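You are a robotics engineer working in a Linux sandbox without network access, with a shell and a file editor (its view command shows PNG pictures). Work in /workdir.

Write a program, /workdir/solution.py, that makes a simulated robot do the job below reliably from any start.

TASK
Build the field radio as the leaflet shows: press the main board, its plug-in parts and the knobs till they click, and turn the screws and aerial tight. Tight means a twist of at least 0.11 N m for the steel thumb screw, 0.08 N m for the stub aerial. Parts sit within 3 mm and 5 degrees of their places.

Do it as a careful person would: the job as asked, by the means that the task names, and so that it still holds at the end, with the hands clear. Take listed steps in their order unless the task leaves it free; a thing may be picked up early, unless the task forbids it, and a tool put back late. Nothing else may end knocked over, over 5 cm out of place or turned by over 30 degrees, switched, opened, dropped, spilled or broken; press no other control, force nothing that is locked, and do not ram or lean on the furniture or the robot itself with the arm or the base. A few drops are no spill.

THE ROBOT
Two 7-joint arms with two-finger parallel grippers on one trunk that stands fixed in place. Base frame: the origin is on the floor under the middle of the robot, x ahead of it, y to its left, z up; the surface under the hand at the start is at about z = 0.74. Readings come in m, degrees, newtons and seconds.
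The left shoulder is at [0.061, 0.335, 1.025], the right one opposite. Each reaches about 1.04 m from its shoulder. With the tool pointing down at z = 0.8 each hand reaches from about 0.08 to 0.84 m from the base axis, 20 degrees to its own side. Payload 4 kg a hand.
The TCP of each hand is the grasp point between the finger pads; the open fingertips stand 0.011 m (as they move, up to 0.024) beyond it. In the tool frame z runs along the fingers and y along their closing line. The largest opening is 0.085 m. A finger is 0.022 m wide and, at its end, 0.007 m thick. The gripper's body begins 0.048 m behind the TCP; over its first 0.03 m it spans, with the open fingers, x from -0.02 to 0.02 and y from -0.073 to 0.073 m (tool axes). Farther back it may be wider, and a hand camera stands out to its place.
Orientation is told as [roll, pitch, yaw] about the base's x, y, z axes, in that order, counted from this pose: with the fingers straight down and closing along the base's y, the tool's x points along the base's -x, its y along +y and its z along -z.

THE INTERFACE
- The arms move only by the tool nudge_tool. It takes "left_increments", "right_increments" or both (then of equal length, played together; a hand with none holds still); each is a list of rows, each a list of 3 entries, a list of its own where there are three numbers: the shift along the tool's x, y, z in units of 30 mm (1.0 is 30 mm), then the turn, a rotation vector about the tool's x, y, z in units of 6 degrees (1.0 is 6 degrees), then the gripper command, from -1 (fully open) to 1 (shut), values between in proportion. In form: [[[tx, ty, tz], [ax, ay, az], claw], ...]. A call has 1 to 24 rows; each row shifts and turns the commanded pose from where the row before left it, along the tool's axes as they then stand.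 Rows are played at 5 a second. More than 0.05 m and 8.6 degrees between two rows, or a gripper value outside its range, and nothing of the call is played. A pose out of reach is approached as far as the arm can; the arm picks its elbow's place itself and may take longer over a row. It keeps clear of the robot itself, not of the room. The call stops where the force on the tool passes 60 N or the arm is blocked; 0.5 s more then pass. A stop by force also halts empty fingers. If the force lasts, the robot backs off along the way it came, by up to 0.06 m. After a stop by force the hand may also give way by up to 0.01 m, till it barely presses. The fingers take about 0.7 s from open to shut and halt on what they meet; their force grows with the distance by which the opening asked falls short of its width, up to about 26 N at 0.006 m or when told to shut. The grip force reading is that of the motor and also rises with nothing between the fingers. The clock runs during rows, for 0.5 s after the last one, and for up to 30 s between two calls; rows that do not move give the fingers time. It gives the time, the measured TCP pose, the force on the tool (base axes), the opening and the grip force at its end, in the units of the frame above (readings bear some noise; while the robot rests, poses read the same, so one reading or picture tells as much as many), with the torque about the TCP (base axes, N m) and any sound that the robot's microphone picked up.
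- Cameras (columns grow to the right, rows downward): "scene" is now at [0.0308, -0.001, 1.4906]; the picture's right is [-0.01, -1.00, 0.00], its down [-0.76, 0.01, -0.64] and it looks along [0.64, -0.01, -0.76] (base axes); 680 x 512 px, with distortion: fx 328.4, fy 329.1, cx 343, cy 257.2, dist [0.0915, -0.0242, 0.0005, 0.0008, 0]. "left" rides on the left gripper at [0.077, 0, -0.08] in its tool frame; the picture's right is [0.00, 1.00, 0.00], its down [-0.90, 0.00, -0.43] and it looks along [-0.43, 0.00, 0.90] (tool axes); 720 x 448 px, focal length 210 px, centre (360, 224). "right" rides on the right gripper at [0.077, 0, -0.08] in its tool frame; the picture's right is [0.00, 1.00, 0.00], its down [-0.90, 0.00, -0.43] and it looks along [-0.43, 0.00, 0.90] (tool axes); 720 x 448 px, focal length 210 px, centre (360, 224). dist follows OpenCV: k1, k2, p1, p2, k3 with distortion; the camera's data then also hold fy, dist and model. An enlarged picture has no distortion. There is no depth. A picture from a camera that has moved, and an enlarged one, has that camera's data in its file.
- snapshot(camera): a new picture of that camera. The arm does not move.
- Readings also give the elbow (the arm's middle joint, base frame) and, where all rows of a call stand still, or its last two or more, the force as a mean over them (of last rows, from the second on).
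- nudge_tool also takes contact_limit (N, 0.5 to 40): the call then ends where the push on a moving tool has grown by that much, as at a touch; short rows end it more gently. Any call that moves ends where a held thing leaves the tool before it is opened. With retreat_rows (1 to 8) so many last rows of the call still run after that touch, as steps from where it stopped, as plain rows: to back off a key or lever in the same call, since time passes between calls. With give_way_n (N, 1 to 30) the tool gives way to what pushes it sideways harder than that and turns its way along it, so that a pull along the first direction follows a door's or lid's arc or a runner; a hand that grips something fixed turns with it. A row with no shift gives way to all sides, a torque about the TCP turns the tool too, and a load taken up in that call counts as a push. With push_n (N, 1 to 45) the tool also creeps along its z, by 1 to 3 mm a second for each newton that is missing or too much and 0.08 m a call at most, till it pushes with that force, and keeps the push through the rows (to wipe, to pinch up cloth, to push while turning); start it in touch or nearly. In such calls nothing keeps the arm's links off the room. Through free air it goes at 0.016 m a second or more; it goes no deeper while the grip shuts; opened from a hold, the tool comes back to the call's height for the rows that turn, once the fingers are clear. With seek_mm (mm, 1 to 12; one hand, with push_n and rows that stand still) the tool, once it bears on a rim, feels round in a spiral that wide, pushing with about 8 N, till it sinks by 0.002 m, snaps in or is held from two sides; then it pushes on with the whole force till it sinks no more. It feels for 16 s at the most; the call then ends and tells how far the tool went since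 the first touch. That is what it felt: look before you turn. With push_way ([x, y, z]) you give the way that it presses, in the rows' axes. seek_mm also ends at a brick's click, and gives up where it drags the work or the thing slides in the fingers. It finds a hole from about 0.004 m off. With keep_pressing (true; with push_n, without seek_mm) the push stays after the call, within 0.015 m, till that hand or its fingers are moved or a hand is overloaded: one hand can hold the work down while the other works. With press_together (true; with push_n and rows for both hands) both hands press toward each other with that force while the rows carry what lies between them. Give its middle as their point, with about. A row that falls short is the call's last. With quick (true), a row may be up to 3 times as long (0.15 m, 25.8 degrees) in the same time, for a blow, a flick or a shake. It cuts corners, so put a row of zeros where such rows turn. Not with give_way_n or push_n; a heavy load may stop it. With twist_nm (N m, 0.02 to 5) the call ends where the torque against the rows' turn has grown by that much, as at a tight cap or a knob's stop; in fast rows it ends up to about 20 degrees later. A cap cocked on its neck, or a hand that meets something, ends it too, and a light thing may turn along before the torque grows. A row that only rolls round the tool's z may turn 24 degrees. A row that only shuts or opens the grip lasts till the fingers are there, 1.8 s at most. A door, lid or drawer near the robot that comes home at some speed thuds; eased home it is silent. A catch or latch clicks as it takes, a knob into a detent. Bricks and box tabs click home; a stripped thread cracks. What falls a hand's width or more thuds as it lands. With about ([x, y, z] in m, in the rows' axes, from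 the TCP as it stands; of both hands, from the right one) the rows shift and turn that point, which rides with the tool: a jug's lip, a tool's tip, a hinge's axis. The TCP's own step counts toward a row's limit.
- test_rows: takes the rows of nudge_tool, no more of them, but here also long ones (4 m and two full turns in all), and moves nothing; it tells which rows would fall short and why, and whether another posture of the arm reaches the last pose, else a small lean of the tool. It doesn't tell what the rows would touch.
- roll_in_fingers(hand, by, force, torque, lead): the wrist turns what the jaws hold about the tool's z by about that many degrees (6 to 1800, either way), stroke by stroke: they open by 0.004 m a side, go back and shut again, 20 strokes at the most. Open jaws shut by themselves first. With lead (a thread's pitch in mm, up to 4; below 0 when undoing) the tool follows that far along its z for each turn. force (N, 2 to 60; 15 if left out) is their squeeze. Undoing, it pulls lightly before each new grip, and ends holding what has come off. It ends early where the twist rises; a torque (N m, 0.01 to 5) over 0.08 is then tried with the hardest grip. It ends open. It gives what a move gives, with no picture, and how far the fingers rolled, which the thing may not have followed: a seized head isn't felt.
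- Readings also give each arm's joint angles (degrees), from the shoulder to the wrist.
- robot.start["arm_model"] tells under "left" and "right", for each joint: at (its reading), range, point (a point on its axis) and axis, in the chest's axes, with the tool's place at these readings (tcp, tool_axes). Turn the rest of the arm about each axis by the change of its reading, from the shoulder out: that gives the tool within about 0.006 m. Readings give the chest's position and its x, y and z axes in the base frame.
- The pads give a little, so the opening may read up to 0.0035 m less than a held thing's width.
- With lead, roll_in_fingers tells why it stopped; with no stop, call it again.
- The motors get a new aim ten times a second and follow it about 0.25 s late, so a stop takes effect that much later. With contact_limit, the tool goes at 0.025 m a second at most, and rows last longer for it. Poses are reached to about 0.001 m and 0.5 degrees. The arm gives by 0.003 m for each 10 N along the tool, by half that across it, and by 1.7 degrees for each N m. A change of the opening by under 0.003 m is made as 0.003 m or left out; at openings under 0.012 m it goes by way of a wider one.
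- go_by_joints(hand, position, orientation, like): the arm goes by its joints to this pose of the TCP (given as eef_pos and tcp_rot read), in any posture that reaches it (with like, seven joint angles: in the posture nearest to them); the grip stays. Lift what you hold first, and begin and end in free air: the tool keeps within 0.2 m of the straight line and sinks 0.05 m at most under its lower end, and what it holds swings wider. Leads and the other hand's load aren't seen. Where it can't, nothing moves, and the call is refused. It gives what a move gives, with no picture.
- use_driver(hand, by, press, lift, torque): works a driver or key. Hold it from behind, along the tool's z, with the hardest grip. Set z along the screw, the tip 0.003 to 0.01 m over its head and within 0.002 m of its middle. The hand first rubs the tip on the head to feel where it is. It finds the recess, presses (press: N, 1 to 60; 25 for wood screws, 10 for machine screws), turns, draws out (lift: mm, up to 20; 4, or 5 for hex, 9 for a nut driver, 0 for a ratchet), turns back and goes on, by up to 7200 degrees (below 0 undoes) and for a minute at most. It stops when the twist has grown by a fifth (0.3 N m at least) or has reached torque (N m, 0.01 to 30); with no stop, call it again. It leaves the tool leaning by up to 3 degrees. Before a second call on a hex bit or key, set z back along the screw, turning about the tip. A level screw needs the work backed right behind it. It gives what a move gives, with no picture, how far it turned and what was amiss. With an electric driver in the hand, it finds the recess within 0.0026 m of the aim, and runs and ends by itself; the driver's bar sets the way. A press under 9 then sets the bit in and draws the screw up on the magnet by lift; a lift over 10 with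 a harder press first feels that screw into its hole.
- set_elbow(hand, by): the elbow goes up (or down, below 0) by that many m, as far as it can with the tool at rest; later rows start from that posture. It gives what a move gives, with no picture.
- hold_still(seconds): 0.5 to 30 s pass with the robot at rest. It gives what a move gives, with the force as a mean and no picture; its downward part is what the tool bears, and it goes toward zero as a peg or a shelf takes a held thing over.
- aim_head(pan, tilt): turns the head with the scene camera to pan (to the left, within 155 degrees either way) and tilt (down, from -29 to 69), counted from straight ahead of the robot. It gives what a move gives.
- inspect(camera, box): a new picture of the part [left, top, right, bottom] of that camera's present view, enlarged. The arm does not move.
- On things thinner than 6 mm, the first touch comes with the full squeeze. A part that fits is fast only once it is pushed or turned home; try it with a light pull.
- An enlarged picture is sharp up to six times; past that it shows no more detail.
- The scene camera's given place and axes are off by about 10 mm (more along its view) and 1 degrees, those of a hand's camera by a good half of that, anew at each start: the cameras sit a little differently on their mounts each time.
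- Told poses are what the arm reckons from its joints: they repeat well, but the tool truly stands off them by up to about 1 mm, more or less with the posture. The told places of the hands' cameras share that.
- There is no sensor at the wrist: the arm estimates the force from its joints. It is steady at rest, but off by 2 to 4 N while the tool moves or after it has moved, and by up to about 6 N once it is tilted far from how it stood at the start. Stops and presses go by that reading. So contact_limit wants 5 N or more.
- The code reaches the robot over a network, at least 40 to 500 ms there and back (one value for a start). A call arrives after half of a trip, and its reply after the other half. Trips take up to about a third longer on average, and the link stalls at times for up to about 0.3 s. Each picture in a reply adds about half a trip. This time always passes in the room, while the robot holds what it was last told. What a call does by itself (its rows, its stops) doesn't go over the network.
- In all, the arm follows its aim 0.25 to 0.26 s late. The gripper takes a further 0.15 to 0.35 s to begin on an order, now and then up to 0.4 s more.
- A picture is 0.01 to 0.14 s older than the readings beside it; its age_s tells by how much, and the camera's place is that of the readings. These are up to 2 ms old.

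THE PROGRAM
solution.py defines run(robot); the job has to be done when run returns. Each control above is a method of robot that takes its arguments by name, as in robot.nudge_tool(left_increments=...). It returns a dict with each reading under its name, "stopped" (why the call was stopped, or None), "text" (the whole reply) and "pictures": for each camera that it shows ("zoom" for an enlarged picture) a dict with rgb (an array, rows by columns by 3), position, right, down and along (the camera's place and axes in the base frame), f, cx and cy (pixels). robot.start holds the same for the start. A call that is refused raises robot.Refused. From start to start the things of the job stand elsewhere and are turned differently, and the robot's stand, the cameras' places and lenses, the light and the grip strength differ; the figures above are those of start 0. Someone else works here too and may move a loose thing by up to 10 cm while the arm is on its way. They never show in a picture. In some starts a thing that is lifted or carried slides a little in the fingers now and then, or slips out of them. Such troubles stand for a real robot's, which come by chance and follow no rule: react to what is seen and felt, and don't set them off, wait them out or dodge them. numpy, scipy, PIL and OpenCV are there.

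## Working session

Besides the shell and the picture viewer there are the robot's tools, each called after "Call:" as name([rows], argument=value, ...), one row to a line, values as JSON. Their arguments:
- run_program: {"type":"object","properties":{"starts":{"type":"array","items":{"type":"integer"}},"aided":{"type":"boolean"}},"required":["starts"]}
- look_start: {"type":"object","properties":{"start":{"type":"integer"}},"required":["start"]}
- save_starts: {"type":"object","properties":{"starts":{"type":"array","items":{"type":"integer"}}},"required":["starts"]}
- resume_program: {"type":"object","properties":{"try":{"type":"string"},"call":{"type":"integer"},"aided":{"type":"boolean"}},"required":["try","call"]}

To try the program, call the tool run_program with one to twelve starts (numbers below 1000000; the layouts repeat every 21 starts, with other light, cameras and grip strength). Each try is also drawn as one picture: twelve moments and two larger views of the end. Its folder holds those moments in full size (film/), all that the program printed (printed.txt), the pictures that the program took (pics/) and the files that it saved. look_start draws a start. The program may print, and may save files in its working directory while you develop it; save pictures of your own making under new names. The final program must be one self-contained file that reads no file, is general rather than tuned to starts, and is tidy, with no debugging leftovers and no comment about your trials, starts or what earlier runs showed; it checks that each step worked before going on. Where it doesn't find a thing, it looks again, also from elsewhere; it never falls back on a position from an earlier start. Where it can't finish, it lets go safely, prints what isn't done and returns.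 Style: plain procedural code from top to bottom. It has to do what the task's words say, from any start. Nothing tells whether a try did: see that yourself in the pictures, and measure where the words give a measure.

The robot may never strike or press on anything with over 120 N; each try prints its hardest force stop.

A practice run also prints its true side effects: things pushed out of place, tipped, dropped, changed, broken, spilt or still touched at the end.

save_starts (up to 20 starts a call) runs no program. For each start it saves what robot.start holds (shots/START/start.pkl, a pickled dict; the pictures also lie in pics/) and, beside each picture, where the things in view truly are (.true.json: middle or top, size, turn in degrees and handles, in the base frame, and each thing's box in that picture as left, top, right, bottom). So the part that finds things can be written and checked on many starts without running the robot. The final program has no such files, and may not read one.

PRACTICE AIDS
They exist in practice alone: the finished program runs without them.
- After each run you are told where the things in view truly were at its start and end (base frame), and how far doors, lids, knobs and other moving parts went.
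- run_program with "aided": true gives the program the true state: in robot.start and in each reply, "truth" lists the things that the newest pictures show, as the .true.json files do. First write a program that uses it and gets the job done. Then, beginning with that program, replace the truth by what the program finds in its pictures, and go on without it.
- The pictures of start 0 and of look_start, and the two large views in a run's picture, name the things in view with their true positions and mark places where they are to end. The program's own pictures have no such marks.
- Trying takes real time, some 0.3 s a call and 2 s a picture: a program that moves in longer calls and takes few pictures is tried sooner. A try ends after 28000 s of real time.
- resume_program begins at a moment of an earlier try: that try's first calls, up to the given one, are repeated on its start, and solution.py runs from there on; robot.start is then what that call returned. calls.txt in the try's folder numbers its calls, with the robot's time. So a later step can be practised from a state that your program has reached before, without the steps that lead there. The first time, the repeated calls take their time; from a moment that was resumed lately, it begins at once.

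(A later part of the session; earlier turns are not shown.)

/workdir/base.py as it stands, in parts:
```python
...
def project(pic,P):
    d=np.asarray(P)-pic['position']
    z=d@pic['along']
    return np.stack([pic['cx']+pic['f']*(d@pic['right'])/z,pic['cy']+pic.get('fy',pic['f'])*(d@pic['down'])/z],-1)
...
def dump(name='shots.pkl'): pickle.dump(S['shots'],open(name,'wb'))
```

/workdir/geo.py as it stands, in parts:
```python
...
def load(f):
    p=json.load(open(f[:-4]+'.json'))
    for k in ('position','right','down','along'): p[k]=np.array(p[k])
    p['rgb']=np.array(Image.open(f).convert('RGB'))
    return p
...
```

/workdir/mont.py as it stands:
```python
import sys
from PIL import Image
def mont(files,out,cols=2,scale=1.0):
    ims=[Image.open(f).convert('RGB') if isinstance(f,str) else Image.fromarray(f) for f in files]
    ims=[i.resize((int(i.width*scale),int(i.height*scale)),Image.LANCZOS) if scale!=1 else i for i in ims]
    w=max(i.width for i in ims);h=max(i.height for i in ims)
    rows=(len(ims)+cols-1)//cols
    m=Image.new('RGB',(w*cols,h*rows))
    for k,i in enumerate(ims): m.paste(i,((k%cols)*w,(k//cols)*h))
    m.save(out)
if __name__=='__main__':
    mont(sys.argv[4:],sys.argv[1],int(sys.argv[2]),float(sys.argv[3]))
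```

View /workdir/v/a.png

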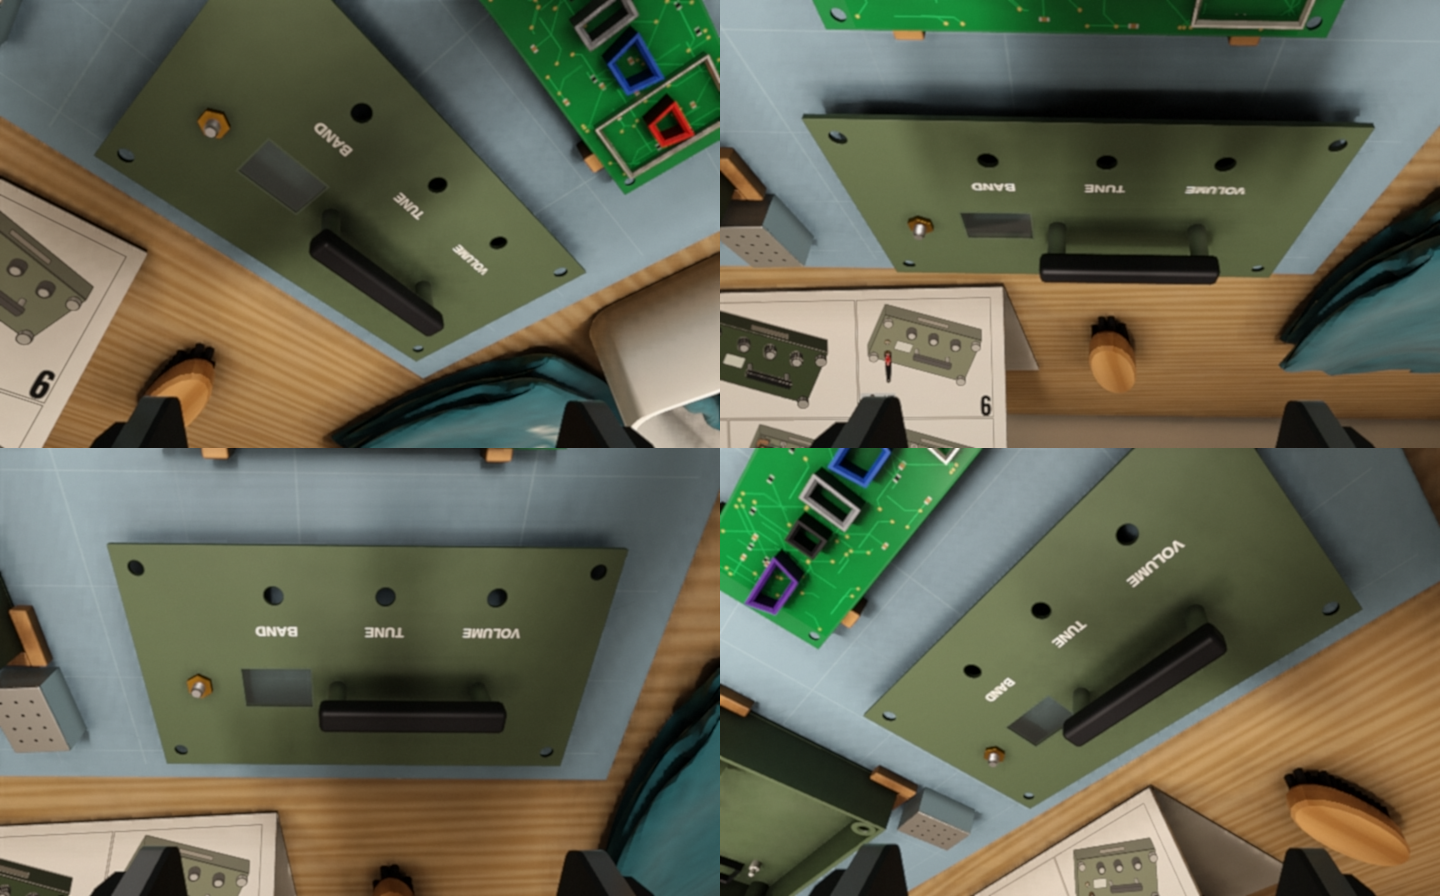

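```bash
mkdir -p /workdir/src; cd /workdir; cat > src/a_geometry.py <<'E'
import itertools
import re

import cv2
import numpy as np
from scipy.spatial import ConvexHull
from scipy.spatial.transform import Rotation

cv2.setNumThreads(1)


# ---------------------------------------------------------------- poses (4 x 4, mm and degrees)

X, Y, Z = np.eye(3)


def unit(v):
    return v / np.maximum(np.linalg.norm(v, axis=-1, keepdims=True), 1e-12)


def pose(position=(0, 0, 0), axes=np.eye(3)):
    T = np.eye(4)
    T[:3, :3] = axes
    T[:3, 3] = position
    return T


def shift(x=0.0, y=0.0, z=0.0):
    return pose((x, y, z))


def turn(rotvec):
    return pose(axes=Rotation.from_rotvec(rotvec, degrees=True).as_matrix())


def inverse(T):
    return pose(-T[:3, :3].T @ T[:3, 3], T[:3, :3].T)


def apply(T, points):
    return np.asarray(points) @ T[:3, :3].T + T[:3, 3]


def rotvec_of(T):
    return Rotation.from_matrix(T[:3, :3]).as_rotvec(degrees=True)


def angle_between(a, b):
    return np.degrees(np.arccos(np.clip(unit(a) @ unit(b), -1, 1)))


def swing(a, b):
    """The shortest rotation that takes direction a to direction b."""
    axis = np.cross(a, b)
    if np.linalg.norm(axis) < 1e-9:
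        axis = np.cross(a, X if abs(unit(a)[0]) < 0.9 else Y)
    return turn(unit(axis) * angle_between(a, b))


def about(T, point):
    """T carried out about a point instead of the origin."""
    return pose(point) @ T @ pose(-np.asarray(point))


def step_of(six):
    return pose(six[:3]) @ turn(six[3:])


def gap(A, B):
    """Distance and angle between two poses."""
    return np.linalg.norm(A[:3, 3] - B[:3, 3]), np.linalg.norm(rotvec_of(inverse(A) @ B))


# ---------------------------------------------------------------- solids and models

def prism(outline, z0, z1):
    return np.array([(x, y, z) for z in (z0, z1) for x, y in outline])


def box(w, d, z0, z1, x=0.0, y=0.0):
    return prism([(x + i * w / 2, y + j * d / 2) for i in (-1, 1) for j in (-1, 1)], z0, z1)


def wedge(near, far, d, z0, z1, x=0.0):
    """A trapezoid prism, as the keyed plugs and sockets are."""
    return prism([(x + i * w / 2, y) for i in (-1, 1) for w, y in ((near, -d / 2), (far, d / 2))], z0, z1)


def lathe(profile, x=0.0, y=0.0, sides=32):
    """A turned shape from (diameter, height) pairs."""
    a = np.arange(sides) * 2 * np.pi / sides
    return np.vstack([np.c_[x + d / 2 * np.cos(a), y + d / 2 * np.sin(a), np.full(sides, z)] for d, z in profile])


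def rod(d, z0, z1, x=0.0, y=0.0, sides=32):
    return lathe([(d, z0), (d, z1)], x, y, sides)


def rounded(w, d, z0, z1, r, x=0.0, y=0.0):
    corners = box(w - 2 * r, d - 2 * r, z0 + r, z1 - r, x, y)
    octant = unit(np.array([v for v in itertools.product(range(4), repeat=3) if sum(v) == 3], float))
    return np.vstack([c + r * octant * np.sign(c - corners.mean(0)) for c in corners])


def solid(points, material, hollow=None):
    """A convex solid, less an optional convex hollow."""
    return {'hull': ConvexHull(points), 'material': material,
            'hollow': None if hollow is None else ConvexHull(hollow)}


def planes_of(hull):
    return hull.equations[np.unique(hull.equations.round(4) + 0.0, axis=0, return_index=True)[1]]


def edge_samples(hull, spacing):
    """Points along a hull's edges, each with its tangent and the normals of its two faces."""
    segments = []
    for i, (corners, neighbours) in enumerate(zip(hull.simplices, hull.neighbors)):
        for k, j in enumerate(neighbours):
            if j > i and hull.equations[i, :3] @ hull.equations[j, :3] < 0.9999:
                segments.append([*hull.points[np.delete(corners, k)], hull.equations[i, :3], hull.equations[j, :3]])
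    a, b, n1, n2 = np.array(segments).transpose(1, 0, 2)
    length = np.linalg.norm(b - a, axis=1)
    ends = np.cumsum(length)
    s = np.arange(spacing / 2, ends[-1], spacing)
    i = np.searchsorted(ends, s)
    return np.stack([b[i] + (a - b)[i] * ((ends[i] - s) / length[i])[:, None], unit(b - a)[i], n1[i], n2[i]], 1)


def face_samples(hull, spacing):
    """Points spread evenly over a hull's faces, each with its normal."""
    a, b, c = hull.points[hull.simplices].transpose(1, 0, 2)
    ends = np.cumsum(np.linalg.norm(np.cross(b - a, c - a), axis=1) / 2)
    s = np.arange(spacing ** 2 / 2, ends[-1], spacing ** 2)
    i = np.searchsorted(ends, s)
    u, v = (np.arange(len(s))[:, None] * [0.754878, 0.569840] % 1).T
    u, v = np.where(u + v > 1, [1 - u, 1 - v], [u, v])
    return np.stack([a[i] + (b - a)[i] * u[:, None] + (c - a)[i] * v[:, None], hull.equations[i, :3]], 1)


def model(solids, spacing=1.0):
    """Solids with what the cameras and the planner need of them."""
    edges, faces, materials, edge_owner, shapes = [], [], [], [], []
    for k, s in enumerate(solids):
        outer = planes_of(s['hull'])
        inner = None if s['hollow'] is None else planes_of(s['hollow'])
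        shapes.append((outer, inner, s['hull'].points.mean(0), np.ptp(s['hull'].points, axis=0)))
        e, f = edge_samples(s['hull'], spacing), face_samples(s['hull'], 2 * spacing)
        if inner is not None:
            e = np.vstack([e, edge_samples(s['hollow'], spacing) * np.array([1, 1, -1, -1])[:, None]])
            walls = face_samples(s['hollow'], 2 * spacing) * np.array([1, -1])[:, None]
            walls = walls[depth_in(outer, walls[:, 0]) > 0.05]
            f = np.vstack([f[depth_in(inner, f[:, 0]) < -0.05], walls])
        edges.append(e)
        faces.append(f)
        edge_owner += [k] * len(e)
        materials += [s['material']] * len(f)
    corners = np.vstack([s['hull'].points for s in solids])
    edges = np.vstack(edges)
    return {'solids': solids, 'shapes': shapes, 'spacing': spacing, 'edges': edges, 'edge_owner': np.array(edge_owner),
            'smooth': np.sum(edges[:, 2] * edges[:, 3], 1) > 0.75, 'faces': np.vstack(faces),
            'materials': np.array(materials), 'corners': corners[ConvexHull(corners).vertices],
            'middle': (corners.min(0) + corners.max(0)) / 2, 'size': np.ptp(corners, axis=0)}


def depth_in(planes, points):
    return -(points @ planes[:, :3].T + planes[:, 3]).max(1)


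def crossing(planes, points, eye, grow):
    """From where to where the lines from the points to the eye run inside a convex shape."""
    a = points @ planes[:, :3].T + (planes[:, 3] - grow)
    b = planes[:, :3] @ eye + (planes[:, 3] - grow)
    t = a / (a - b + 1e-12)
    return np.where(a > b, t, 0).max(1).clip(0), np.where(a <= b, t, 1).min(1).clip(max=1)


def hidden_by(m, points, eye, grow=-0.08):
    """Which points the model hides from the eye; all in the model's frame."""
    hidden = np.zeros(len(points), bool)
    rays = unit(points - eye)
    for outer, inner, middle, size in m['shapes']:
        off = np.linalg.norm(np.cross(middle - eye, rays), axis=1)
        i = np.flatnonzero(~hidden & (off < 0.75 * np.linalg.norm(size) + grow))
        if len(i):
            t0, t1 = crossing(outer, points[i], eye, grow)
            blocked = t0 < t1
            if inner is not None:
                h0, h1 = crossing(inner, points[i], eye, -grow)
                blocked &= (h0 > t0) | (h1 < t1)
            hidden[i] = blocked
    return hidden


def visible_edges(m, eye):
    point, _, n1, n2 = m['edges'].transpose(1, 0, 2)
    a, b = np.sum(n1 * (eye - point), 1) > 0, np.sum(n2 * (eye - point), 1) > 0
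    seen = np.where(m['smooth'], a != b, a | b)
    seen[seen] = ~hidden_by(m, point[seen], eye)
    return seen


def visible_faces(m, eye):
    point, normal = m['faces'].transpose(1, 0, 2)
    facing = np.sum(normal * unit(eye - point), 1).clip(0)
    seen = np.flatnonzero(facing > 0)
    facing[seen[hidden_by(m, point[seen], eye)]] = 0
    return facing
E
cat > src/c_fit.py <<'E'


# ---------------------------------------------------------------- fitting models to pictures

def project(view, points):
    p = apply(inverse(view['pose']), points)
    return view['centre'] + view['f'] * p[..., :2] / np.maximum(p[..., 2:], 1)


def in_picture(view, uv, margin=0):
    h, w = view['image'].shape[:2]
    return (uv[..., 0] >= margin) & (uv[..., 0] < w - 1 - margin) & (uv[..., 1] >= margin) & (uv[..., 1] < h - 1 - margin)


def covered(view, points, others):
    """Which points are hidden in a view by other (model, pose) pairs."""
    hidden = np.zeros(len(points), bool)
    for m, T in others:
        back = inverse(T)
        hidden |= hidden_by(m, apply(back, points), apply(back, view['pose'][:3, 3]), 0.3)
    return hidden


def match_edges(view, m, T, reach, others=()):
    """For the model's visible edge points, the likeliest edge in the picture within reach (mm) across them."""
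    i = np.flatnonzero(visible_edges(m, apply(inverse(T), view['pose'][:3, 3])))
    points = apply(T, m['edges'][i, 0])
    uv = project(view, points)
    keep = in_picture(view, uv, 4)
    keep[keep] = ~covered(view, points[keep], others)
    i, points, uv = i[keep], points[keep], uv[keep]
    if not len(i):
        return None
    scale = view['f'] / np.linalg.norm(points - view['pose'][:3, 3], axis=1).mean()
    along = project(view, points + 0.1 * m['edges'][i, 1] @ T[:3, :3].T) - uv
    length = np.linalg.norm(along, axis=1) / (0.1 * scale)
    along = unit(along)
    normal = along[:, ::-1] * [1, -1]
    reach = max(reach * scale, 2.0)
    steps = np.arange(-int(reach) - 2, int(reach) + 3)
    grid = uv[:, None, None] + steps[:, None, None] * normal[:, None, None] + np.array([-1.5, 0, 1.5])[:, None] * along[:, None, None]
    grid = grid.reshape(len(i), -1, 2).astype(np.float32)
    strips = cv2.remap(view['image'], grid[..., 0], grid[..., 1], cv2.INTER_LINEAR, borderMode=cv2.BORDER_REPLICATE)
    strips = strips.reshape(len(i), len(steps), 3, 3)
    profile = strips.mean(2)
    across = np.linalg.norm(profile[:, 2:] - profile[:, :-2], axis=2) / 2
    sideways = np.linalg.norm(strips[:, 1:-1, 2] - strips[:, 1:-1, 0], axis=2) / 3
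    contrast = (across - sideways).clip(0) / (profile[:, 1:-1].mean(2) + 30)
    left, mid, right = across[:, :-2], across[:, 1:-1], across[:, 2:]
    strength = contrast[:, 1:-1] / (contrast[:, 1:-1] + 0.04) * ((mid >= left) & (mid > right))
    k = (strength * np.exp(-0.5 * (steps[2:-2] / (0.7 * reach)) ** 2)).argmax(1)
    rows = np.arange(len(i))
    left, mid, right = left[rows, k], mid[rows, k], right[rows, k]
    offset = steps[2:-2][k] + (0.5 * (left - right) / np.minimum(left - 2 * mid + right, -1e-6)).clip(-1, 1)
    return {'index': i, 'normal': normal, 'target': uv + normal * offset[:, None], 'scale': scale,
            'offset': offset / scale, 'length': length, 'weight': strength[rows, k] ** 2 * length}


def edge_errors(view, m, T, match):
    uv = project(view, apply(T, m['edges'][match['index'], 0]))
    return np.sum((uv - match['target']) * match['normal'], 1) / match['scale']


def adjust(scene_of, spread, reaches):
    """Robust least squares on edges. scene_of(x) lists (view, model, pose, others); spread is the prior's width."""
    x = np.zeros(len(spread))
    for reach in reaches:
        matches = [match_edges(view, m, T, reach, others) for view, m, T, others in scene_of(x)]
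        if not any(matches):
            break

        def errors(x):
            return np.concatenate([edge_errors(*s[:3], match) for s, match in zip(scene_of(x), matches) if match])

        e = errors(x)
        J = np.stack([(errors(x + d) - e) / 0.01 for d in 0.01 * np.eye(len(x))], 1)
        weight = np.concatenate([match['weight'] for match in matches if match])
        dx = np.zeros(len(x))
        for width in (0.6, 0.4, 0.3, 0.25):
            w = weight / (1 + ((e + J @ dx) / (width * reach)) ** 2) ** 2 / reach ** 2
            prior = 1 / np.square(spread)
            dx = -np.linalg.solve(J.T @ (J * w[:, None]) + np.diag(prior), J.T @ (w * e) + prior * x)
        x = x + dx
    return x


def refine(views, m, T, others=(), spread=(5, 5, 5, 10, 10, 10), reaches=(2, 1.4, 1, 0.7, 0.5), axes=np.eye(3)):
    """The pose near T that fits the pictures best; spread says how far it may go along and about the axes."""
    frame = pose(apply(T, m['middle']), axes)

    def moved(x):
        return frame @ step_of(x) @ inverse(frame) @ T

    return moved(adjust(lambda x: [(view, m, moved(x), others) for view in views], np.array(spread, float), reaches))


def support(views, m, T, others=(), reach=0.5):
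    """The share of the model's visible edges that the pictures bear out."""
    matches = [match for match in (match_edges(view, m, T, reach, others) for view in views) if match]
    found = sum(np.sum(match['length'] * (match['weight'] > 0.1 * match['length'])
                       * (np.abs(match['offset']) < max(0.7 * reach, 1.2 / match['scale']))) for match in matches)
    return found / max(sum(match['length'].sum() for match in matches), 1)
E
cat > src/b_models.py <<'E'


# ---------------------------------------------------------------- the radio's parts (mm; x to the right, y to the back)

CORNERS = [(-100, 50), (100, 50), (-100, -50), (100, -50)]
SHAFTS = [(-50, -38), (0, -38), (50, -38)]
BOARD_HOLES = [(-74.5, -23), (-74.5, 23), (74.5, -23), (74.5, 23)]
BOARD_AT = (-3, 10)


def case_solids():
    solids = [solid(box(220, 120, 0, 36), 'olive', box(214, 114, 3, 36)),
              solid(box(32, 54, 3, 7, 93, 0), 'black', box(28, 50, 3, 7, 93, 0))]
    solids += [solid(rod(14, 3, 36, x, y), 'olive', rod(7, 20, 36, x, y)) for x, y in CORNERS]
    for x, y in SHAFTS:
        solids += [solid(rod(15, 3, 19, x, y), 'metal'), solid(rod(6, 19, 50, x, y), 'metal')]
    for x, y in BOARD_HOLES:
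        x, y = x + BOARD_AT[0], y + BOARD_AT[1]
        solids += [solid(rod(7, 3, 9, x, y), 'metal'), solid(rod(3.6, 9, 14, x, y), 'metal')]
    return solids


def board_solids():
    top = 1.6
    solids = [solid(box(160, 56, 0, top), 'green'),
              solid(box(34, 44, top, 5, -52, 0), 'metal', box(31, 41, top, 5, -52, 0)),
              solid(wedge(21.5, 15, 11.4, top, 9.6, -52), 'red', wedge(16.5, 12, 7.4, top, 9.6, -52)),
              solid(wedge(23.5, 17, 11.4, top, 9.6, -17.5), 'blue', wedge(18.5, 14, 7.4, top, 9.6, -17.5)),
              solid(box(11.4, 17.4, top, 9.6, 5.5), 'metal', box(7.4, 13.4, top, 9.6, 5.5)),
              solid(box(11.4, 11.4, top, 9.6, 25), 'black', box(7.4, 7.4, top, 9.6, 25)),
              solid(wedge(31, 24.5, 11.4, top, 9.6, 56), 'purple', wedge(26.5, 22, 7.4, top, 9.6, 56))]
    return solids + [solid(rod(5, top - 0.05, top, x, y), 'hole') for x, y in BOARD_HOLES]


def lid_solids():
    top = 2.5
    solids = [solid(box(220, 120, 0, top), 'olive', box(38, 26, 0, top, 53, 10)),
              solid(rounded(92, 12, 25, 37, 2.5, -18, 10), 'black'),
              solid(rod(12, top, 6.5, 90, 10, sides=6), 'brass'), solid(rod(6, 6.5, 13, 90, 10), 'metal')]
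    solids += [solid(rod(9, top, 25, x, 10), 'olive') for x in (-54, 18)]
    solids += [solid(rod(7, top - 0.05, top, x, y), 'hole') for x, y in CORNERS]
    return solids + [solid(rod(9, top - 0.05, top, x, y), 'hole') for x, y in SHAFTS]


MODELS = {
    'case': model(case_solids(), 2.5),
    'board': model(board_solids(), 1.5),
    'lid': model(lid_solids(), 2.5),
    'tuner': model([solid(wedge(16, 11.5, 7, 0, 7), 'black'), solid(box(21, 30, 7, 8.6), 'red'),
                    solid(box(15, 18, 8.6, 16, 0, 2), 'metal')]),
    'processor': model([solid(wedge(18, 13.5, 7, 0, 7), 'black'), solid(box(24, 40, 7, 8.6), 'blue'),
                        solid(box(15, 15, 8.6, 11, 0, 8), 'black'), solid(box(16, 8, 8.6, 16.6, 0, -12), 'black')]),
    'display': model([solid(wedge(26, 21.5, 7, 0, 7), 'black'), solid(box(38, 28, 7, 8.6), 'purple'),
                      solid(box(34, 21, 8.6, 17.6), 'black'), solid(box(28, 15, 17.6, 17.8), 'screen')]),
    'crystal': model([solid(box(7, 13, 0, 7), 'black'), solid(rounded(13, 21, 7, 16, 2), 'metal')]),
    'buzzer': model([solid(box(7, 7, 0, 7), 'black'), solid(lathe([(15, 7), (15, 17.4), (14, 18)]), 'black'),
                     solid(rod(2.8, 18, 18.1), 'brass')]),
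    'battery': model([solid(rounded(26, 48, 0, 18, 2.5), 'orange'), solid(box(26.2, 17, -0.1, 18.1), 'black')]),
    'shield': model([solid(box(30, 40, 0, 21), 'metal', box(28, 38, 0, 20))]
                    + [solid(rod(2, 21, 21.05, x, y, 12), 'black') for x in (-8, 0, 8) for y in (-12, -4, 4, 12)]),
    'screw': model([solid(lathe([(4, 0), (6, 1), (6, 9)]), 'metal'), solid(rod(11, 9, 15), 'metal'),
                    solid(lathe([(20, 15), (20, 25)]), 'metal')]),
    'knob': model([solid(lathe([(22, 0), (22, 15), (19, 17)]), 'black', rod(8, 0, 12)), solid(rod(15, 17, 17.1), 'metal')]),
    'aerial': model([solid(rod(15, 0, 10), 'brass'), solid(lathe([(14, 10), (8, 95)]), 'black')], 1.5),
}
E
cat > dev.py <<'E'
import glob,pickle,numpy as np,cv2
np.set_printoptions(precision=2,suppress=True,linewidth=170)
for _f in sorted(glob.glob('/workdir/src/[a-d]_*.py')): exec(compile(open(_f).read(),_f,'exec'))
from mont import mont
def mkview(p,D=np.eye(4)):
    A=np.stack([p['right'],p['down'],p['along']],1);u,_,vt=np.linalg.svd(A)
    told=pose(np.array(p['position'])*1000,u@vt)
    return dict(told=told,pose=told@D,f=p['f'],centre=np.array([p['cx'],p['cy']])+OFF,rgb=p['rgb'],image=cv2.GaussianBlur(p['rgb'].astype(np.float32),(0,0),0.8),hand=p.get('hand'))
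OFF=-0.5
def overlay(view,items,k=1,crop=None):
    im=cv2.resize(view['rgb'],None,fx=k,fy=k,interpolation=cv2.INTER_CUBIC)
    allp=[]
    for n,(m,T) in enumerate(items):
        i=visible_edges(m,apply(inverse(T),view['pose'][:3,3]))
        uv=(project(view,apply(T,m['edges'][i,0]))+0.5)*k-0.5; allp.append(uv)
        for u,v in uv:
            if abs(u)<1e4 and abs(v)<1e4: cv2.circle(im,(int(round(u*4)),int(round(v*4))),3,[(255,0,255),(0,255,0),(255,255,0),(0,255,255)][n%4],-1,cv2.LINE_AA,2)
    if crop:
        c=(allp[0].min(0)+allp[0].max(0))/2
        im=cv2.getRectSubPix(im,(crop,crop),(float(np.clip(round(c[0]),0,im.shape[1]-1))+0.5*(crop%2==0),float(np.clip(round(c[1]),0,im.shape[0]-1))+0.5*(crop%2==0)))
    return im
def dims(obs,m,reaches=(0.8,0.5),label=None):
    """obs: list of (view,T,others). prints per-solid corrections"""
    for k,s in enumerate(m['solids']):
        for part in ('hull','hollow'):
            if s[part] is None: continue
            pts=s[part].points;lo,hi=pts.min(0),pts.max(0);c=(lo+hi)/2;sz=np.maximum(hi-lo,1e-3)
            own=(m['edge_owner']==k)
            n_out=len(edge_samples(s['hull'],m['spacing']));idx=np.flatnonzero(own)
            idx=idx[:n_out] if part=='hull' else idx[n_out:]
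            x=np.zeros(7)
            def deform(x):
                mm=dict(m);e=m['edges'].copy();q=(e[idx,0]-c)/sz
                e[idx,0]+=np.c_[x[0]+q[:,0]*(x[2]+x[6]*q[:,1]),x[1]+q[:,1]*x[3],x[4]*(0.5-q[:,2])+x[5]*(0.5+q[:,2])]
                mm['edges']=e;return mm
            ms=[match_edges(v,m,T,reaches[0],o) for v,T,o in obs]
            def err(x):
                mm=deform(x);return np.concatenate([edge_errors(v,mm,T,a)[np.isin(a['index'],idx)] for (v,T,o),a in zip(obs,ms) if a])
            w0=np.concatenate([a['weight'][np.isin(a['index'],idx)] for a in ms if a])
            if len(w0)<5: continue
            e=err(x);J=np.stack([(err(d*0.01)-e)/0.01 for d in np.eye(7)],1)
            for wd in (0.8,0.5,0.3,0.2,0.15,0.15):
                w=w0/(1+((e+J@x)/wd)**2)**2
                H=J.T@(J*w[:,None])+np.eye(7)*0.05
                x=-np.linalg.solve(H,J.T@(w*e))
            sd=0.15*np.sqrt(np.diag(np.linalg.inv(H)))
            val=[c[0]+x[0],c[1]+x[1],sz[0]+x[2],sz[1]+x[3],lo[2]+x[4],hi[2]+x[5],x[6]]
            print(f"{k:2d} {s['material']:7s}{part:7s} n={w.sum():5.0f} "+' '.join(f"{n}={v:7.2f}{'?' if d>0.15 else ' '}({dv:+.2f})" for n,v,dv,d in zip(('x','y','w','d','z0','z1','tap'),val,x,sd)))
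def calib(views,objs,reaches=(6,4,3,2,1.4,1,0.7,0.5),D0=None,spreadobj=(10,10,10,3,3,3)):
    """views: list of (view,objindex); objs: list of [m,T]; one camera"""
    D0=np.eye(4) if D0 is None else D0
    def scene(x):
        D=D0@step_of(x[:6]);Ts=[T@step_of(x[6+6*i:12+6*i]) for i,(m,T) in enumerate(objs)]
        return [(dict(v,pose=v['told']@D),objs[i][0],Ts[i],()) for v,i in views]
    x=adjust(scene,np.array([5,5,5,1,1,1]+list(spreadobj)*len(objs),float),reaches)
    return D0@step_of(x[:6]),[T@step_of(x[6+6*i:12+6*i]) for i,(m,T) in enumerate(objs)]
def six(T): return np.r_[T[:3,3],rotvec_of(T)]
E
cat > t1.py <<'E'
from dev import *
s=pickle.load(open('runs/006_start0/shots.pkl','rb'))
Y90=turn([0,0,-90])
Ds={}
for h in ('right','left'):
    objs=[[MODELS['case'],shift(700,20,752)@Y90]]
    if h=='left': objs+=[[MODELS['board'],shift(645,295,766)@Y90],[MODELS['lid'],shift(770,300,762)@Y90]]
    vs=[(mkview(x),['case','board','lid'].index(x['tag'])) for x in s if x['hand']==h]
    D,Ts=calib(vs,objs,(8,8,6,4,3,2,1.4,1,0.7,0.5))
    print(h,six(D));Ds[h]=(D,Ts)
    for T in Ts: print(six(T))
    for i,(m,_) in enumerate(objs):
        obs=[]
        for v,j in vs:
            if j==i:
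                v['pose']=v['told']@D
                T=refine([v],m,Ts[i],reaches=(1,0.7,0.5),spread=(1,1,1,.3,.3,.3)); obs.append((v,T,()))
                print('   ',six(inverse(Ts[i])@T),support([v],m,T))
        dims(obs,m,(1.5,))
        mont([overlay(v,[(m,T)],1) for v,T,_ in obs[:4]],f'v/{h}{i}.png',2)
pickle.dump(Ds,open('Ds.pkl','wb'))
E
time python3 t1.py
```

```text
right [ 2.21 -1.79 -2.74 -0.33 -0.43 -0.68]
[704.07  19.38 752.     0.18  -0.11 -89.84]
    [-0.09  0.09 -0.07  0.04 -0.01  0.01] 0.6553143130554392
    [ 0.09  0.03 -0.17 -0.03  0.01  0.05] 0.5420472675806896
    [ 0.16  0.18 -0.25  0.08  0.07 -0.02] 0.6387714528690018
    [ 0.16 -0.11  0.29  0.11 -0.04 -0.04] 0.5932245880137431
    [ 0.    0.03 -0.08  0.02  0.02 -0.  ] 0.7135377846920605
    [-0.17 -0.06  0.04  0.06 -0.02  0.  ] 0.6310814824651639
    [ 0.6  -0.05  0.58  0.07 -0.12 -0.09] 0.6550117073829792
 0 olive  hull    n=  965 x=  -0.01 (-0.01) y=   0.03 (+0.03) w= 220.14 (+0.14) d= 120.00 (+0.00) z0=   1.18 (+1.18) z1=  35.96 (-0.04) tap=  -0.39 (-0.39)
 0 olive  hollow  n=  968 x=  -0.02 (-0.02) y=  -0.08 (-0.08) w= 214.16 (+0.16) d= 113.99 (-0.01) z0=   3.94 (+0.94) z1=  35.68 (-0.32) tap=  -0.34 (-0.34)
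 1 black  hull    n=   72 x=  92.07?(-0.93) y=   0.25 (+0.25) w=  32.46?(+0.46) d=  54.92 (+0.92) z0=   4.66 (+1.66) z1=   5.24 (-1.76) tap=  -0.05?(-0.05)
 1 black  hollow  n=  117 x=  92.93 (-0.07) y=  -0.02 (-0.02) w=  27.88 (-0.12) d=  49.17 (-0.83) z0=   4.58 (+1.58) z1=   4.94 (-2.06) tap=  -0.09 (-0.09)
 2 olive  hull    n=   77 x= -99.98 (+0.02) y=  49.79 (-0.21) w=  14.79 (+0.79) d=  14.66 (+0.66) z0=   4.59 (+1.59) z1=  35.79 (-0.21) tap=   0.27?(+0.27)
 2 olive  hollow  n=   10 x= -99.84?(+0.16) y=  49.44 (-0.56) w=   6.56?(-0.44) d=   6.84?(-0.16) z0=  20.00?(-0.00) z1=  35.19?(-0.81) tap=  -0.01?(-0.01)
 3 olive  hull    n=   54 x=  99.80 (-0.20) y=  49.81 (-0.19) w=  14.49 (+0.49) d=  14.53 (+0.53) z0=   4.35 (+1.35) z1=  35.83 (-0.17) tap=   0.37?(+0.37)
 3 olive  hollow  n=    8 x=  99.87 (-0.13) y=  49.68?(-0.32) w=   6.39?(-0.61) d=   6.75?(-0.25) z0=  20.00?(-0.00) z1=  35.12?(-0.88) tap=   0.08?(+0.08)
 4 olive  hull    n=   55 x=-100.06 (-0.06) y= -49.70 (+0.30) w=  14.24 (+0.24) d=  14.49 (+0.49) z0=   4.01?(+1.01) z1=  35.85 (-0.15) tap=  -0.39?(-0.39)
 4 olive  hollow  n=   12 x= -99.87?(+0.13) y= -50.17 (-0.17) w=   6.63?(-0.37) d=   6.52 (-0.48) z0=  20.00?(-0.00) z1=  35.21 (-0.79) tap=   0.17?(+0.17)
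 5 olive  hull    n=   25 x= 100.03 (+0.03) y= -49.88 (+0.12) w=  14.40 (+0.40) d=  14.55 (+0.55) z0=   3.93?(+0.93) z1=  35.92 (-0.08) tap=  -0.35?(-0.35)
 5 olive  hollow  n=   10 x=  99.88?(-0.12) y= -49.86 (+0.14) w=   7.07?(+0.07) d=   6.66?(-0.34) z0=  20.00?(-0.00) z1=  34.73?(-1.27) tap=  -0.00?(-0.00)
 6 metal  hull    n=    4 x= -49.99?(+0.01) y= -38.07 (-0.07) w=  15.21?(+0.21) d=  15.27?(+0.27) z0=   2.92?(-0.08) z1=  18.85?(-0.15) tap=   0.03?(+0.03)
 7 metal  hull    n=    2 x= -49.96?(+0.04) y= -38.10?(-0.10) w=   6.12?(+0.12) d=   6.48?(+0.48) z0=  19.08?(+0.08) z1=  50.05?(+0.05) tap=  -0.01?(-0.01)
 8 metal  hull    n=    3 x=  -0.14?(-0.14) y= -38.03 (-0.03) w=  14.40?(-0.60) d=  15.07?(+0.07) z0=   3.01?(+0.01) z1=  18.63?(-0.37) tap=  -0.06?(-0.06)
 9 metal  hull    n=    1 x=   0.45?(+0.45) y= -37.76?(+0.24) w=   5.97?(-0.03) d=   6.26?(+0.26) z0=  19.02?(+0.02) z1=  49.89?(-0.11) tap=   0.01?(+0.01)
10 metal  hull    n=    4 x=  50.27 (+0.27) y= -38.35 (-0.35) w=  14.98?(-0.02) d=  15.09?(+0.09) z0=   3.27?(+0.27) z1=  18.75?(-0.25) tap=   0.01?(+0.01)
11 metal  hull    n=    3 x=  49.86 (-0.14) y= -38.43 (-0.43) w=   6.23?(+0.23) d=   5.85?(-0.15) z0=  19.02?(+0.02) z1=  50.53?(+0.53) tap=   0.01?(+0.01)
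12 metal  hull    n=    0 x= -77.69?(-0.19) y= -13.20?(-0.20) w=   7.12?(+0.12) d=   7.03?(+0.03) z0=   2.96?(-0.04) z1=   9.03?(+0.03) tap=  -0.03?(-0.03)
13 metal  hull    n=    2 x= -77.67?(-0.17) y= -13.22?(-0.22) w=   3.52?(-0.08) d=   2.88?(-0.72) z0=   9.00?(-0.00) z1=  13.79?(-0.21) tap=  -0.09?(-0.09)
14 metal  hull    n=    1 x= -77.49?(+0.01) y=  32.89?(-0.11) w=   6.98?(-0.02) d=   7.02?(+0.02) z0=   2.99?(-0.01) z1=   9.00?(-0.00) tap=  -0.01?(-0.01)
15 metal  hull    n=    2 x= -77.50?(+0.00) y=  32.23?(-0.77) w=   3.68?(+0.08) d=   3.70?(+0.10) z0=   9.00?(+0.00) z1=  13.87?(-0.13) tap=  -0.07?(-0.07)
16 metal  hull    n=    3 x=  71.10?(-0.40) y= -13.10?(-0.10) w=   6.79?(-0.21) d=   6.89?(-0.11) z0=   2.98?(-0.02) z1=   8.32?(-0.68) tap=  -0.04?(-0.04)
17 metal  hull    n=    3 x=  71.52 (+0.02) y= -12.89?(+0.11) w=   3.33?(-0.27) d=   3.57?(-0.03) z0=   9.00?(-0.00) z1=  14.12?(+0.12) tap=   0.03?(+0.03)
18 metal  hull    n=    1 x=  71.89?(+0.39) y=  32.59?(-0.41) w=   7.07?(+0.07) d=   7.20?(+0.20) z0=   3.00?(+0.00) z1=   8.61?(-0.39) tap=  -0.02?(-0.02)
19 metal  hull    n=    1 x=  71.49?(-0.01) y=  32.96?(-0.04) w=   3.55?(-0.05) d=   3.52?(-0.08) z0=   9.00?(+0.00) z1=  13.96?(-0.04) tap=  -0.01?(-0.01)
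left [-4.66 -4.24 -0.06  0.06  0.46 -0.8 ]
[705.46  21.59 751.88   0.37  -0.55 -89.77]
[645.26 296.08 766.6   -0.19   0.07 -89.75]
[771.28 300.98 762.66  -0.06  -2.1  -90.01]
    [-0.23 -0.12  0.22  0.05  0.03 -0.09] 0.36195912760400406
    [ 0.22  0.05 -0.24 -0.   -0.15  0.01] 0.6242768497883571
    [-0.15  0.63  0.27  0.03  0.22  0.1 ] 0.5638316735702927
    [-0.38 -0.1   0.22 -0.12  0.03  0.03] 0.6550480577179842
    [ 0.07  0.03  0.34 -0.2   0.15 -0.08] 0.6337548465941208
 0 olive  hull    n=  401 x=   0.19 (+0.19) y=   0.06 (+0.06) w= 220.15 (+0.15) d= 120.06 (+0.06) z0=  -0.11 (-0.11) z1=  35.96 (-0.04) tap=  -1.46 (-1.46)
 0 olive  hollow  n=  497 x=   0.00 (+0.00) y=  -0.09 (-0.09) w= 214.20 (+0.20) d= 114.05 (+0.05) z0=   3.41 (+0.41) z1=  35.68 (-0.32) tap=  -0.86 (-0.86)
 1 black  hull    n=   41 x=  92.50?(-0.50) y=   0.02 (+0.02) w=  32.25?(+0.25) d=  54.25 (+0.25) z0=   4.34?(+1.34) z1=   7.06 (+0.06) tap=   0.50?(+0.50)
 1 black  hollow  n=   58 x=  92.41?(-0.59) y=   0.02 (+0.02) w=  27.70?(-0.30) d=  49.28 (-0.72) z0=   4.23 (+1.23) z1=   7.62 (+0.62) tap=  -0.85?(-0.85)
 2 olive  hull    n=   34 x= -99.76 (+0.24) y=  49.89 (-0.11) w=  14.58 (+0.58) d=  14.40 (+0.40) z0=   3.97?(+0.97) z1=  35.88 (-0.12) tap=   0.19?(+0.19)
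 2 olive  hollow  n=   10 x=-100.06 (-0.06) y=  49.85 (-0.15) w=   7.36 (+0.36) d=   6.57?(-0.43) z0=  19.93?(-0.07) z1=  35.19?(-0.81) tap=   0.15?(+0.15)
 3 olive  hull    n=   25 x= 100.07 (+0.07) y=  49.97 (-0.03) w=  14.34?(+0.34) d=  14.81 (+0.81) z0=   4.01?(+1.01) z1=  35.33 (-0.67) tap=  -0.08?(-0.08)
 3 olive  hollow  n=    3 x= 100.02?(+0.02) y=  49.56?(-0.44) w=   6.66?(-0.34) d=   6.61?(-0.39) z0=  20.00?(+0.00) z1=  35.35?(-0.65) tap=  -0.04?(-0.04)
 4 olive  hull    n=   17 x= -99.88 (+0.12) y= -49.77 (+0.23) w=  14.16 (+0.16) d=  14.24 (+0.24) z0=   3.36?(+0.36) z1=  36.08 (+0.08) tap=   0.14?(+0.14)
 4 olive  hollow  n=    9 x=-100.02 (-0.02) y= -50.15 (-0.15) w=   7.25?(+0.25) d=   7.61?(+0.61) z0=  20.28?(+0.28) z1=  35.78?(-0.22) tap=   0.02?(+0.02)
 5 olive  hull    n=   30 x= 100.43 (+0.43) y= -49.87 (+0.13) w=  14.51?(+0.51) d=  14.83 (+0.83) z0=   4.18?(+1.18) z1=  35.90 (-0.10) tap=  -0.13?(-0.13)
 5 olive  hollow  n=    9 x=  99.75?(-0.25) y= -49.84 (+0.16) w=   6.79?(-0.21) d=   6.39?(-0.61) z0=  20.00?(+0.00) z1=  35.67?(-0.33) tap=  -0.09?(-0.09)
 6 metal  hull    n=    3 x= -49.98?(+0.02) y= -37.75?(+0.25) w=  15.38?(+0.38) d=  14.73?(-0.27) z0=   2.97?(-0.03) z1=  18.12?(-0.88) tap=  -0.04?(-0.04)
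 7 metal  hull    n=    6 x= -50.42?(-0.42) y= -38.67 (-0.67) w=   6.26?(+0.26) d=   5.92?(-0.08) z0=  19.11?(+0.11) z1=  49.95?(-0.05) tap=  -0.14?(-0.14)
 8 metal  hull    n=    7 x=   0.22?(+0.22) y= -38.07 (-0.07) w=  14.84?(-0.16) d=  14.67?(-0.33) z0=   3.11?(+0.11) z1=  18.59?(-0.41) tap=  -0.03?(-0.03)
 9 metal  hull    n=    3 x=  -0.47?(-0.47) y= -37.75 (+0.25) w=   6.17?(+0.17) d=   6.19?(+0.19) z0=  19.01?(+0.01) z1=  49.60?(-0.40) tap=   0.04?(+0.04)
10 metal  hull    n=    8 x=  49.52?(-0.48) y= -38.19 (-0.19) w=  15.26?(+0.26) d=  15.40?(+0.40) z0=   2.73?(-0.27) z1=  19.30?(+0.30) tap=   0.09?(+0.09)
11 metal  hull    n=    5 x=  49.27 (-0.73) y= -37.99 (+0.01) w=   6.52?(+0.52) d=   5.98?(-0.02) z0=  19.06?(+0.06) z1=  50.55?(+0.55) tap=   0.12?(+0.12)
12 metal  hull    n=    1 x= -78.09?(-0.59) y= -12.95?(+0.05) w=   7.28?(+0.28) d=   7.03?(+0.03) z0=   2.95?(-0.05) z1=   9.00?(-0.00) tap=   0.01?(+0.01)
13 metal  hull    n=    0 x= -77.43?(+0.07) y= -12.94?(+0.06) w=   3.55?(-0.05) d=   3.58?(-0.02) z0=   9.01?(+0.01) z1=  14.01?(+0.01) tap=   0.01?(+0.01)
14 metal  hull    n=    0 x= -77.63?(-0.13) y=  32.96?(-0.04) w=   7.06?(+0.06) d=   7.00?(-0.00) z0=   3.01?(+0.01) z1=   9.02?(+0.02) tap=  -0.01?(-0.01)
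15 metal  hull    n=    0 x= -77.64?(-0.14) y=  33.01?(+0.01) w=   3.64?(+0.04) d=   3.60?(-0.00) z0=   8.99?(-0.01) z1=  14.01?(+0.01) tap=   0.00?(+0.00)
16 metal  hull    n=    1 x=  71.47?(-0.03) y= -12.84?(+0.16) w=   7.10?(+0.10) d=   6.76?(-0.24) z0=   2.85?(-0.15) z1=   9.05?(+0.05) tap=  -0.02?(-0.02)
17 metal  hull    n=    2 x=  71.27?(-0.23) y= -12.90?(+0.10) w=   3.28?(-0.32) d=   3.57?(-0.03) z0=   9.00?(-0.00) z1=  13.83?(-0.17) tap=   0.03?(+0.03)
18 metal  hull    n=    2 x=  71.19?(-0.31) y=  32.44?(-0.56) w=   7.35?(+0.35) d=   7.12?(+0.12) z0=   2.81?(-0.19) z1=   8.35?(-0.65) tap=   0.02?(+0.02)
19 metal  hull    n=    1 x=  71.84?(+0.34) y=  32.72?(-0.28) w=   3.45?(-0.15) d=   3.55?(-0.05) z0=   9.41?(+0.41) z1=  13.93?(-0.07) tap=  -0.04?(-0.04)
    [ 0.04 -0.11  0.07  0.07 -0.04  0.12] 0.6261343450413448
    [ 0.34  0.03 -0.21 -0.08  0.05 -0.01] 0.6137489245155094
    [-0.04 -0.    0.06  0.12  0.09 -0.06] 0.6402260948384293
    [ 0.16  0.36 -0.62  0.11  0.14  0.1 ] 0.624611027968806
    [-0.07 -0.   -0.03  0.04  0.01  0.06] 0.6249817064687812
    [-0.36 -0.03 -0.3  -0.04 -0.06  0.01] 0.6907825491620257
 0 green  hull    n=  825 x=   0.06 (+0.06) y=   0.02 (+0.02) w= 160.14 (+0.14) d=  56.00 (+0.00) z0=   1.53 (+1.53) z1=   1.56 (-0.04) tap=   0.03 (+0.03)
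 1 metal  hull    n=  199 x= -51.98 (+0.02) y=   0.13 (+0.13) w=  34.40 (+0.40) d=  44.46 (+0.46) z0=   1.97 (+0.37) z1=   5.55 (+0.55) tap=  -0.10 (-0.10)
 1 metal  hollow  n=  178 x= -52.03 (-0.03) y=  -0.37 (-0.37) w=  30.85 (-0.15) d=  41.86 (+0.86) z0=   1.85 (+0.25) z1=   4.67 (-0.33) tap=   0.09 (+0.09)
 2 red    hull    n=  127 x= -51.97 (+0.03) y=   0.15 (+0.15) w=  20.36 (-1.14) d=  12.18 (+0.78) z0=   2.50 (+0.90) z1=   9.89 (+0.29) tap=  -0.75?(-0.75)
 2 red    hollow  n=   53 x= -51.09 (+0.91) y=   0.10 (+0.10) w=  16.35?(-0.15) d=   7.36 (-0.04) z0=   2.22 (+0.62) z1=   8.78 (-0.82) tap=   0.20?(+0.20)
 3 blue   hull    n=  116 x= -17.84 (-0.34) y=   0.06 (+0.06) w=  23.47 (-0.03) d=  12.84 (+1.44) z0=   2.25 (+0.65) z1=   9.79 (+0.19) tap=  -0.11?(-0.11)
 3 blue   hollow  n=   57 x= -17.39 (+0.11) y=  -0.07 (-0.07) w=  18.60 (+0.10) d=   8.37 (+0.97) z0=   2.39 (+0.79) z1=   8.95 (-0.65) tap=   0.33?(+0.33)
 4 metal  hull    n=  140 x=   5.21 (-0.29) y=   0.02 (+0.02) w=  12.15 (+0.75) d=  18.07 (+0.67) z0=   2.41 (+0.81) z1=   9.92 (+0.32) tap=  -0.07 (-0.07)
 4 metal  hollow  n=   82 x=   5.20 (-0.30) y=   0.05 (+0.05) w=   7.53 (+0.13) d=  13.54 (+0.14) z0=   2.17 (+0.57) z1=   8.63 (-0.97) tap=  -0.06 (-0.06)
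 5 black  hull    n=  104 x=  25.17 (+0.17) y=   0.11 (+0.11) w=  11.64 (+0.24) d=  11.63 (+0.23) z0=   1.95 (+0.35) z1=   9.56 (-0.04) tap=  -0.06 (-0.06)
 5 black  hollow  n=   32 x=  25.20 (+0.20) y=  -0.03 (-0.03) w=   7.39 (-0.01) d=   7.60 (+0.20) z0=   2.10?(+0.50) z1=   8.83 (-0.77) tap=  -0.05?(-0.05)
 6 purple hull    n=  168 x=  56.21 (+0.21) y=   0.04 (+0.04) w=  30.07 (-0.93) d=  11.95 (+0.55) z0=   2.33 (+0.73) z1=   9.83 (+0.23) tap=  -1.93 (-1.93)
 6 purple hollow  n=   77 x=  55.95 (-0.05) y=  -0.12 (-0.12) w=  27.49 (+0.99) d=   7.66 (+0.26) z0=   2.35 (+0.75) z1=   8.80 (-0.80) tap=  -0.59?(-0.59)
 7 hole   hull    n=   35 x= -73.98 (+0.52) y= -23.10 (-0.10) w=   4.36 (-0.64) d=   4.35 (-0.65) z0=   1.97 (+0.42) z1=   1.89 (+0.29) tap=  -0.03?(-0.03)
 8 hole   hull    n=   22 x= -74.10 (+0.40) y=  23.19 (+0.19) w=   4.70 (-0.30) d=   4.66 (-0.34) z0=   1.83 (+0.28) z1=   1.70 (+0.10) tap=  -0.01?(-0.01)
 9 hole   hull    n=   33 x=  74.23 (-0.27) y= -22.92 (+0.08) w=   4.63 (-0.37) d=   4.41 (-0.59) z0=   1.59 (+0.04) z1=   1.66 (+0.06) tap=  -0.24?(-0.24)
10 hole   hull    n=   25 x=  74.38 (-0.12) y=  23.15 (+0.15) w=   4.64 (-0.36) d=   4.80?(-0.20) z0=   1.63 (+0.08) z1=   1.47 (-0.13) tap=  -0.10?(-0.10)
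    [-0.05  0.07 -0.36  0.05  0.   -0.04] 0.48963899129635663
    [ 0.48  0.19 -0.17 -0.01  0.    0.01] 0.2801433230700702
    [ 0.37  0.08 -0.37 -0.04  0.06  0.02] 0.38040815979186005
    [ 0.01 -0.12  0.3   0.02  0.09 -0.02] 0.46913106491428913
 0 olive  hull    n=  164 x=   0.02 (+0.02) y=   0.14 (+0.14) w= 220.01 (+0.01) d= 120.29 (+0.29) z0=   0.09 (+0.09) z1=   2.54 (+0.04) tap=  -0.34?(-0.34)
 0 olive  hollow  n=   11 x=  53.09?(+0.09) y=  10.19?(+0.19) w=  37.95?(-0.05) d=  26.09?(+0.09) z0=   0.39?(+0.39) z1=   2.98?(+0.48) tap=   0.01?(+0.01)
 1 black  hull    n=   61 x= -17.94?(+0.06) y=   9.71 (-0.29) w=  91.90?(-0.10) d=  12.00 (+0.00) z0=  25.26 (+0.26) z1=  37.11 (+0.11) tap=   0.23?(+0.23)
 2 brass  hull    n=    3 x=  90.33?(+0.33) y=  10.01?(+0.01) w=  11.91?(-0.09) d=  10.38?(-0.01) z0=   2.24?(-0.26) z1=   6.44?(-0.06) tap=   0.03?(+0.03)
 3 metal  hull    n=    1 x=  89.86?(-0.14) y=  10.03?(+0.03) w=   6.10?(+0.10) d=   5.94?(-0.06) z0=   6.50?(+0.00) z1=  13.05?(+0.05) tap=  -0.02?(-0.02)
 4 olive  hull    n=    3 x= -53.89?(+0.11) y=  10.57?(+0.57) w=   8.87?(-0.13) d=   8.76?(-0.24) z0=   2.95?(+0.45) z1=  25.24?(+0.24) tap=   0.04?(+0.04)
 5 olive  hull    n=    3 x=  17.78?(-0.22) y=   9.56?(-0.44) w=   9.16?(+0.16) d=   9.20?(+0.20) z0=   2.16?(-0.34) z1=  24.71?(-0.29) tap=  -0.02?(-0.02)
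 6 hole   hull    n=    2 x=-100.42?(-0.42) y=  50.55?(+0.55) w=   6.92?(-0.08) d=   7.31?(+0.31) z0=   2.45?(-0.00) z1=   2.88?(+0.38) tap=  -0.03?(-0.03)
 7 hole   hull    n=    9 x=  99.74 (-0.26) y=  50.03?(+0.03) w=   6.94?(-0.06) d=   6.67?(-0.33) z0=   2.37?(-0.08) z1=   2.54?(+0.04) tap=   0.18?(+0.18)
 8 hole   hull    n=    2 x=-100.57?(-0.57) y= -50.64?(-0.64) w=   7.14?(+0.14) d=   7.31?(+0.31) z0=   2.34?(-0.11) z1=   2.34?(-0.16) tap=  -0.00?(-0.00)
 9 hole   hull    n=    8 x= 100.74?(+0.74) y= -49.87?(+0.13) w=   6.23?(-0.77) d=   6.80?(-0.20) z0=   2.69?(+0.24) z1=   2.23?(-0.27) tap=  -0.10?(-0.10)
10 hole   hull    n=    0 x= -49.97?(+0.03) y= -38.02?(-0.02) w=   8.99?(-0.01) d=   8.99?(-0.01) z0=   2.45?(-0.00) z1=   2.48?(-0.02) tap=  -0.00?(-0.00)
11 hole   hull    n=    1 x=   0.03?(+0.03) y= -38.32?(-0.32) w=   8.91?(-0.09) d=   8.97?(-0.03) z0=   2.45?(-0.00) z1=   2.34?(-0.16) tap=  -0.08?(-0.08)
12 hole   hull    n=    2 x=  49.69?(-0.31) y= -38.05?(-0.05) w=   9.17?(+0.17) d=   9.00?(+0.00) z0=   2.45?(-0.00) z1=   2.61?(+0.11) tap=  -0.02?(-0.02)
real	0m10.742s
user	0m11.606s
sys	0m0.267s
```

```bash
cd /workdir; cat > t2.py <<'E'
from dev import *
s=pickle.load(open('runs/006_start0/shots.pkl','rb'))
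Ds=pickle.load(open('Ds.pkl','rb'));D,Ts=Ds['left']
def ortho(v,T,z,w,d,k=5):
    xs,ys=np.meshgrid(np.arange(-w/2,w/2,1/k),np.arange(d/2,-d/2,-1/k))
    uv=project(v,apply(T,np.stack([xs,ys,0*xs+z],-1))).astype(np.float32)
    im=cv2.remap(v['rgb'],uv[...,0],uv[...,1],cv2.INTER_CUBIC)
    for x in range(-int(w/2)//10*10+10,int(w/2),10):
        u=int((x+w/2)*k); cv2.line(im,(u,0),(u,12),(255,255,0)); cv2.putText(im,str(x),(u-10,24),0,0.35,(255,255,0))
    for y in range(-int(d/2)//10*10+10,int(d/2),10):
        u=int((d/2-y)*k); cv2.line(im,(0,u),(12,u),(255,255,0)); cv2.putText(im,str(y),(14,u+4),0,0.35,(255,255,0))
    return im
if __name__=='__main__':
    T=shift(770.3,300.8,762)@turn([0,0,-89.8])
    mont([ortho(mkview(s[20],D),T,2.5,240,140,5),ortho(mkview(s[20],D),T,37,240,140,5),ortho(mkview(s[12],D),Ts[1],9.6,170,60,7)],'v/a.png',1)
E
python3 t2.py
```

```text
(no output)
```

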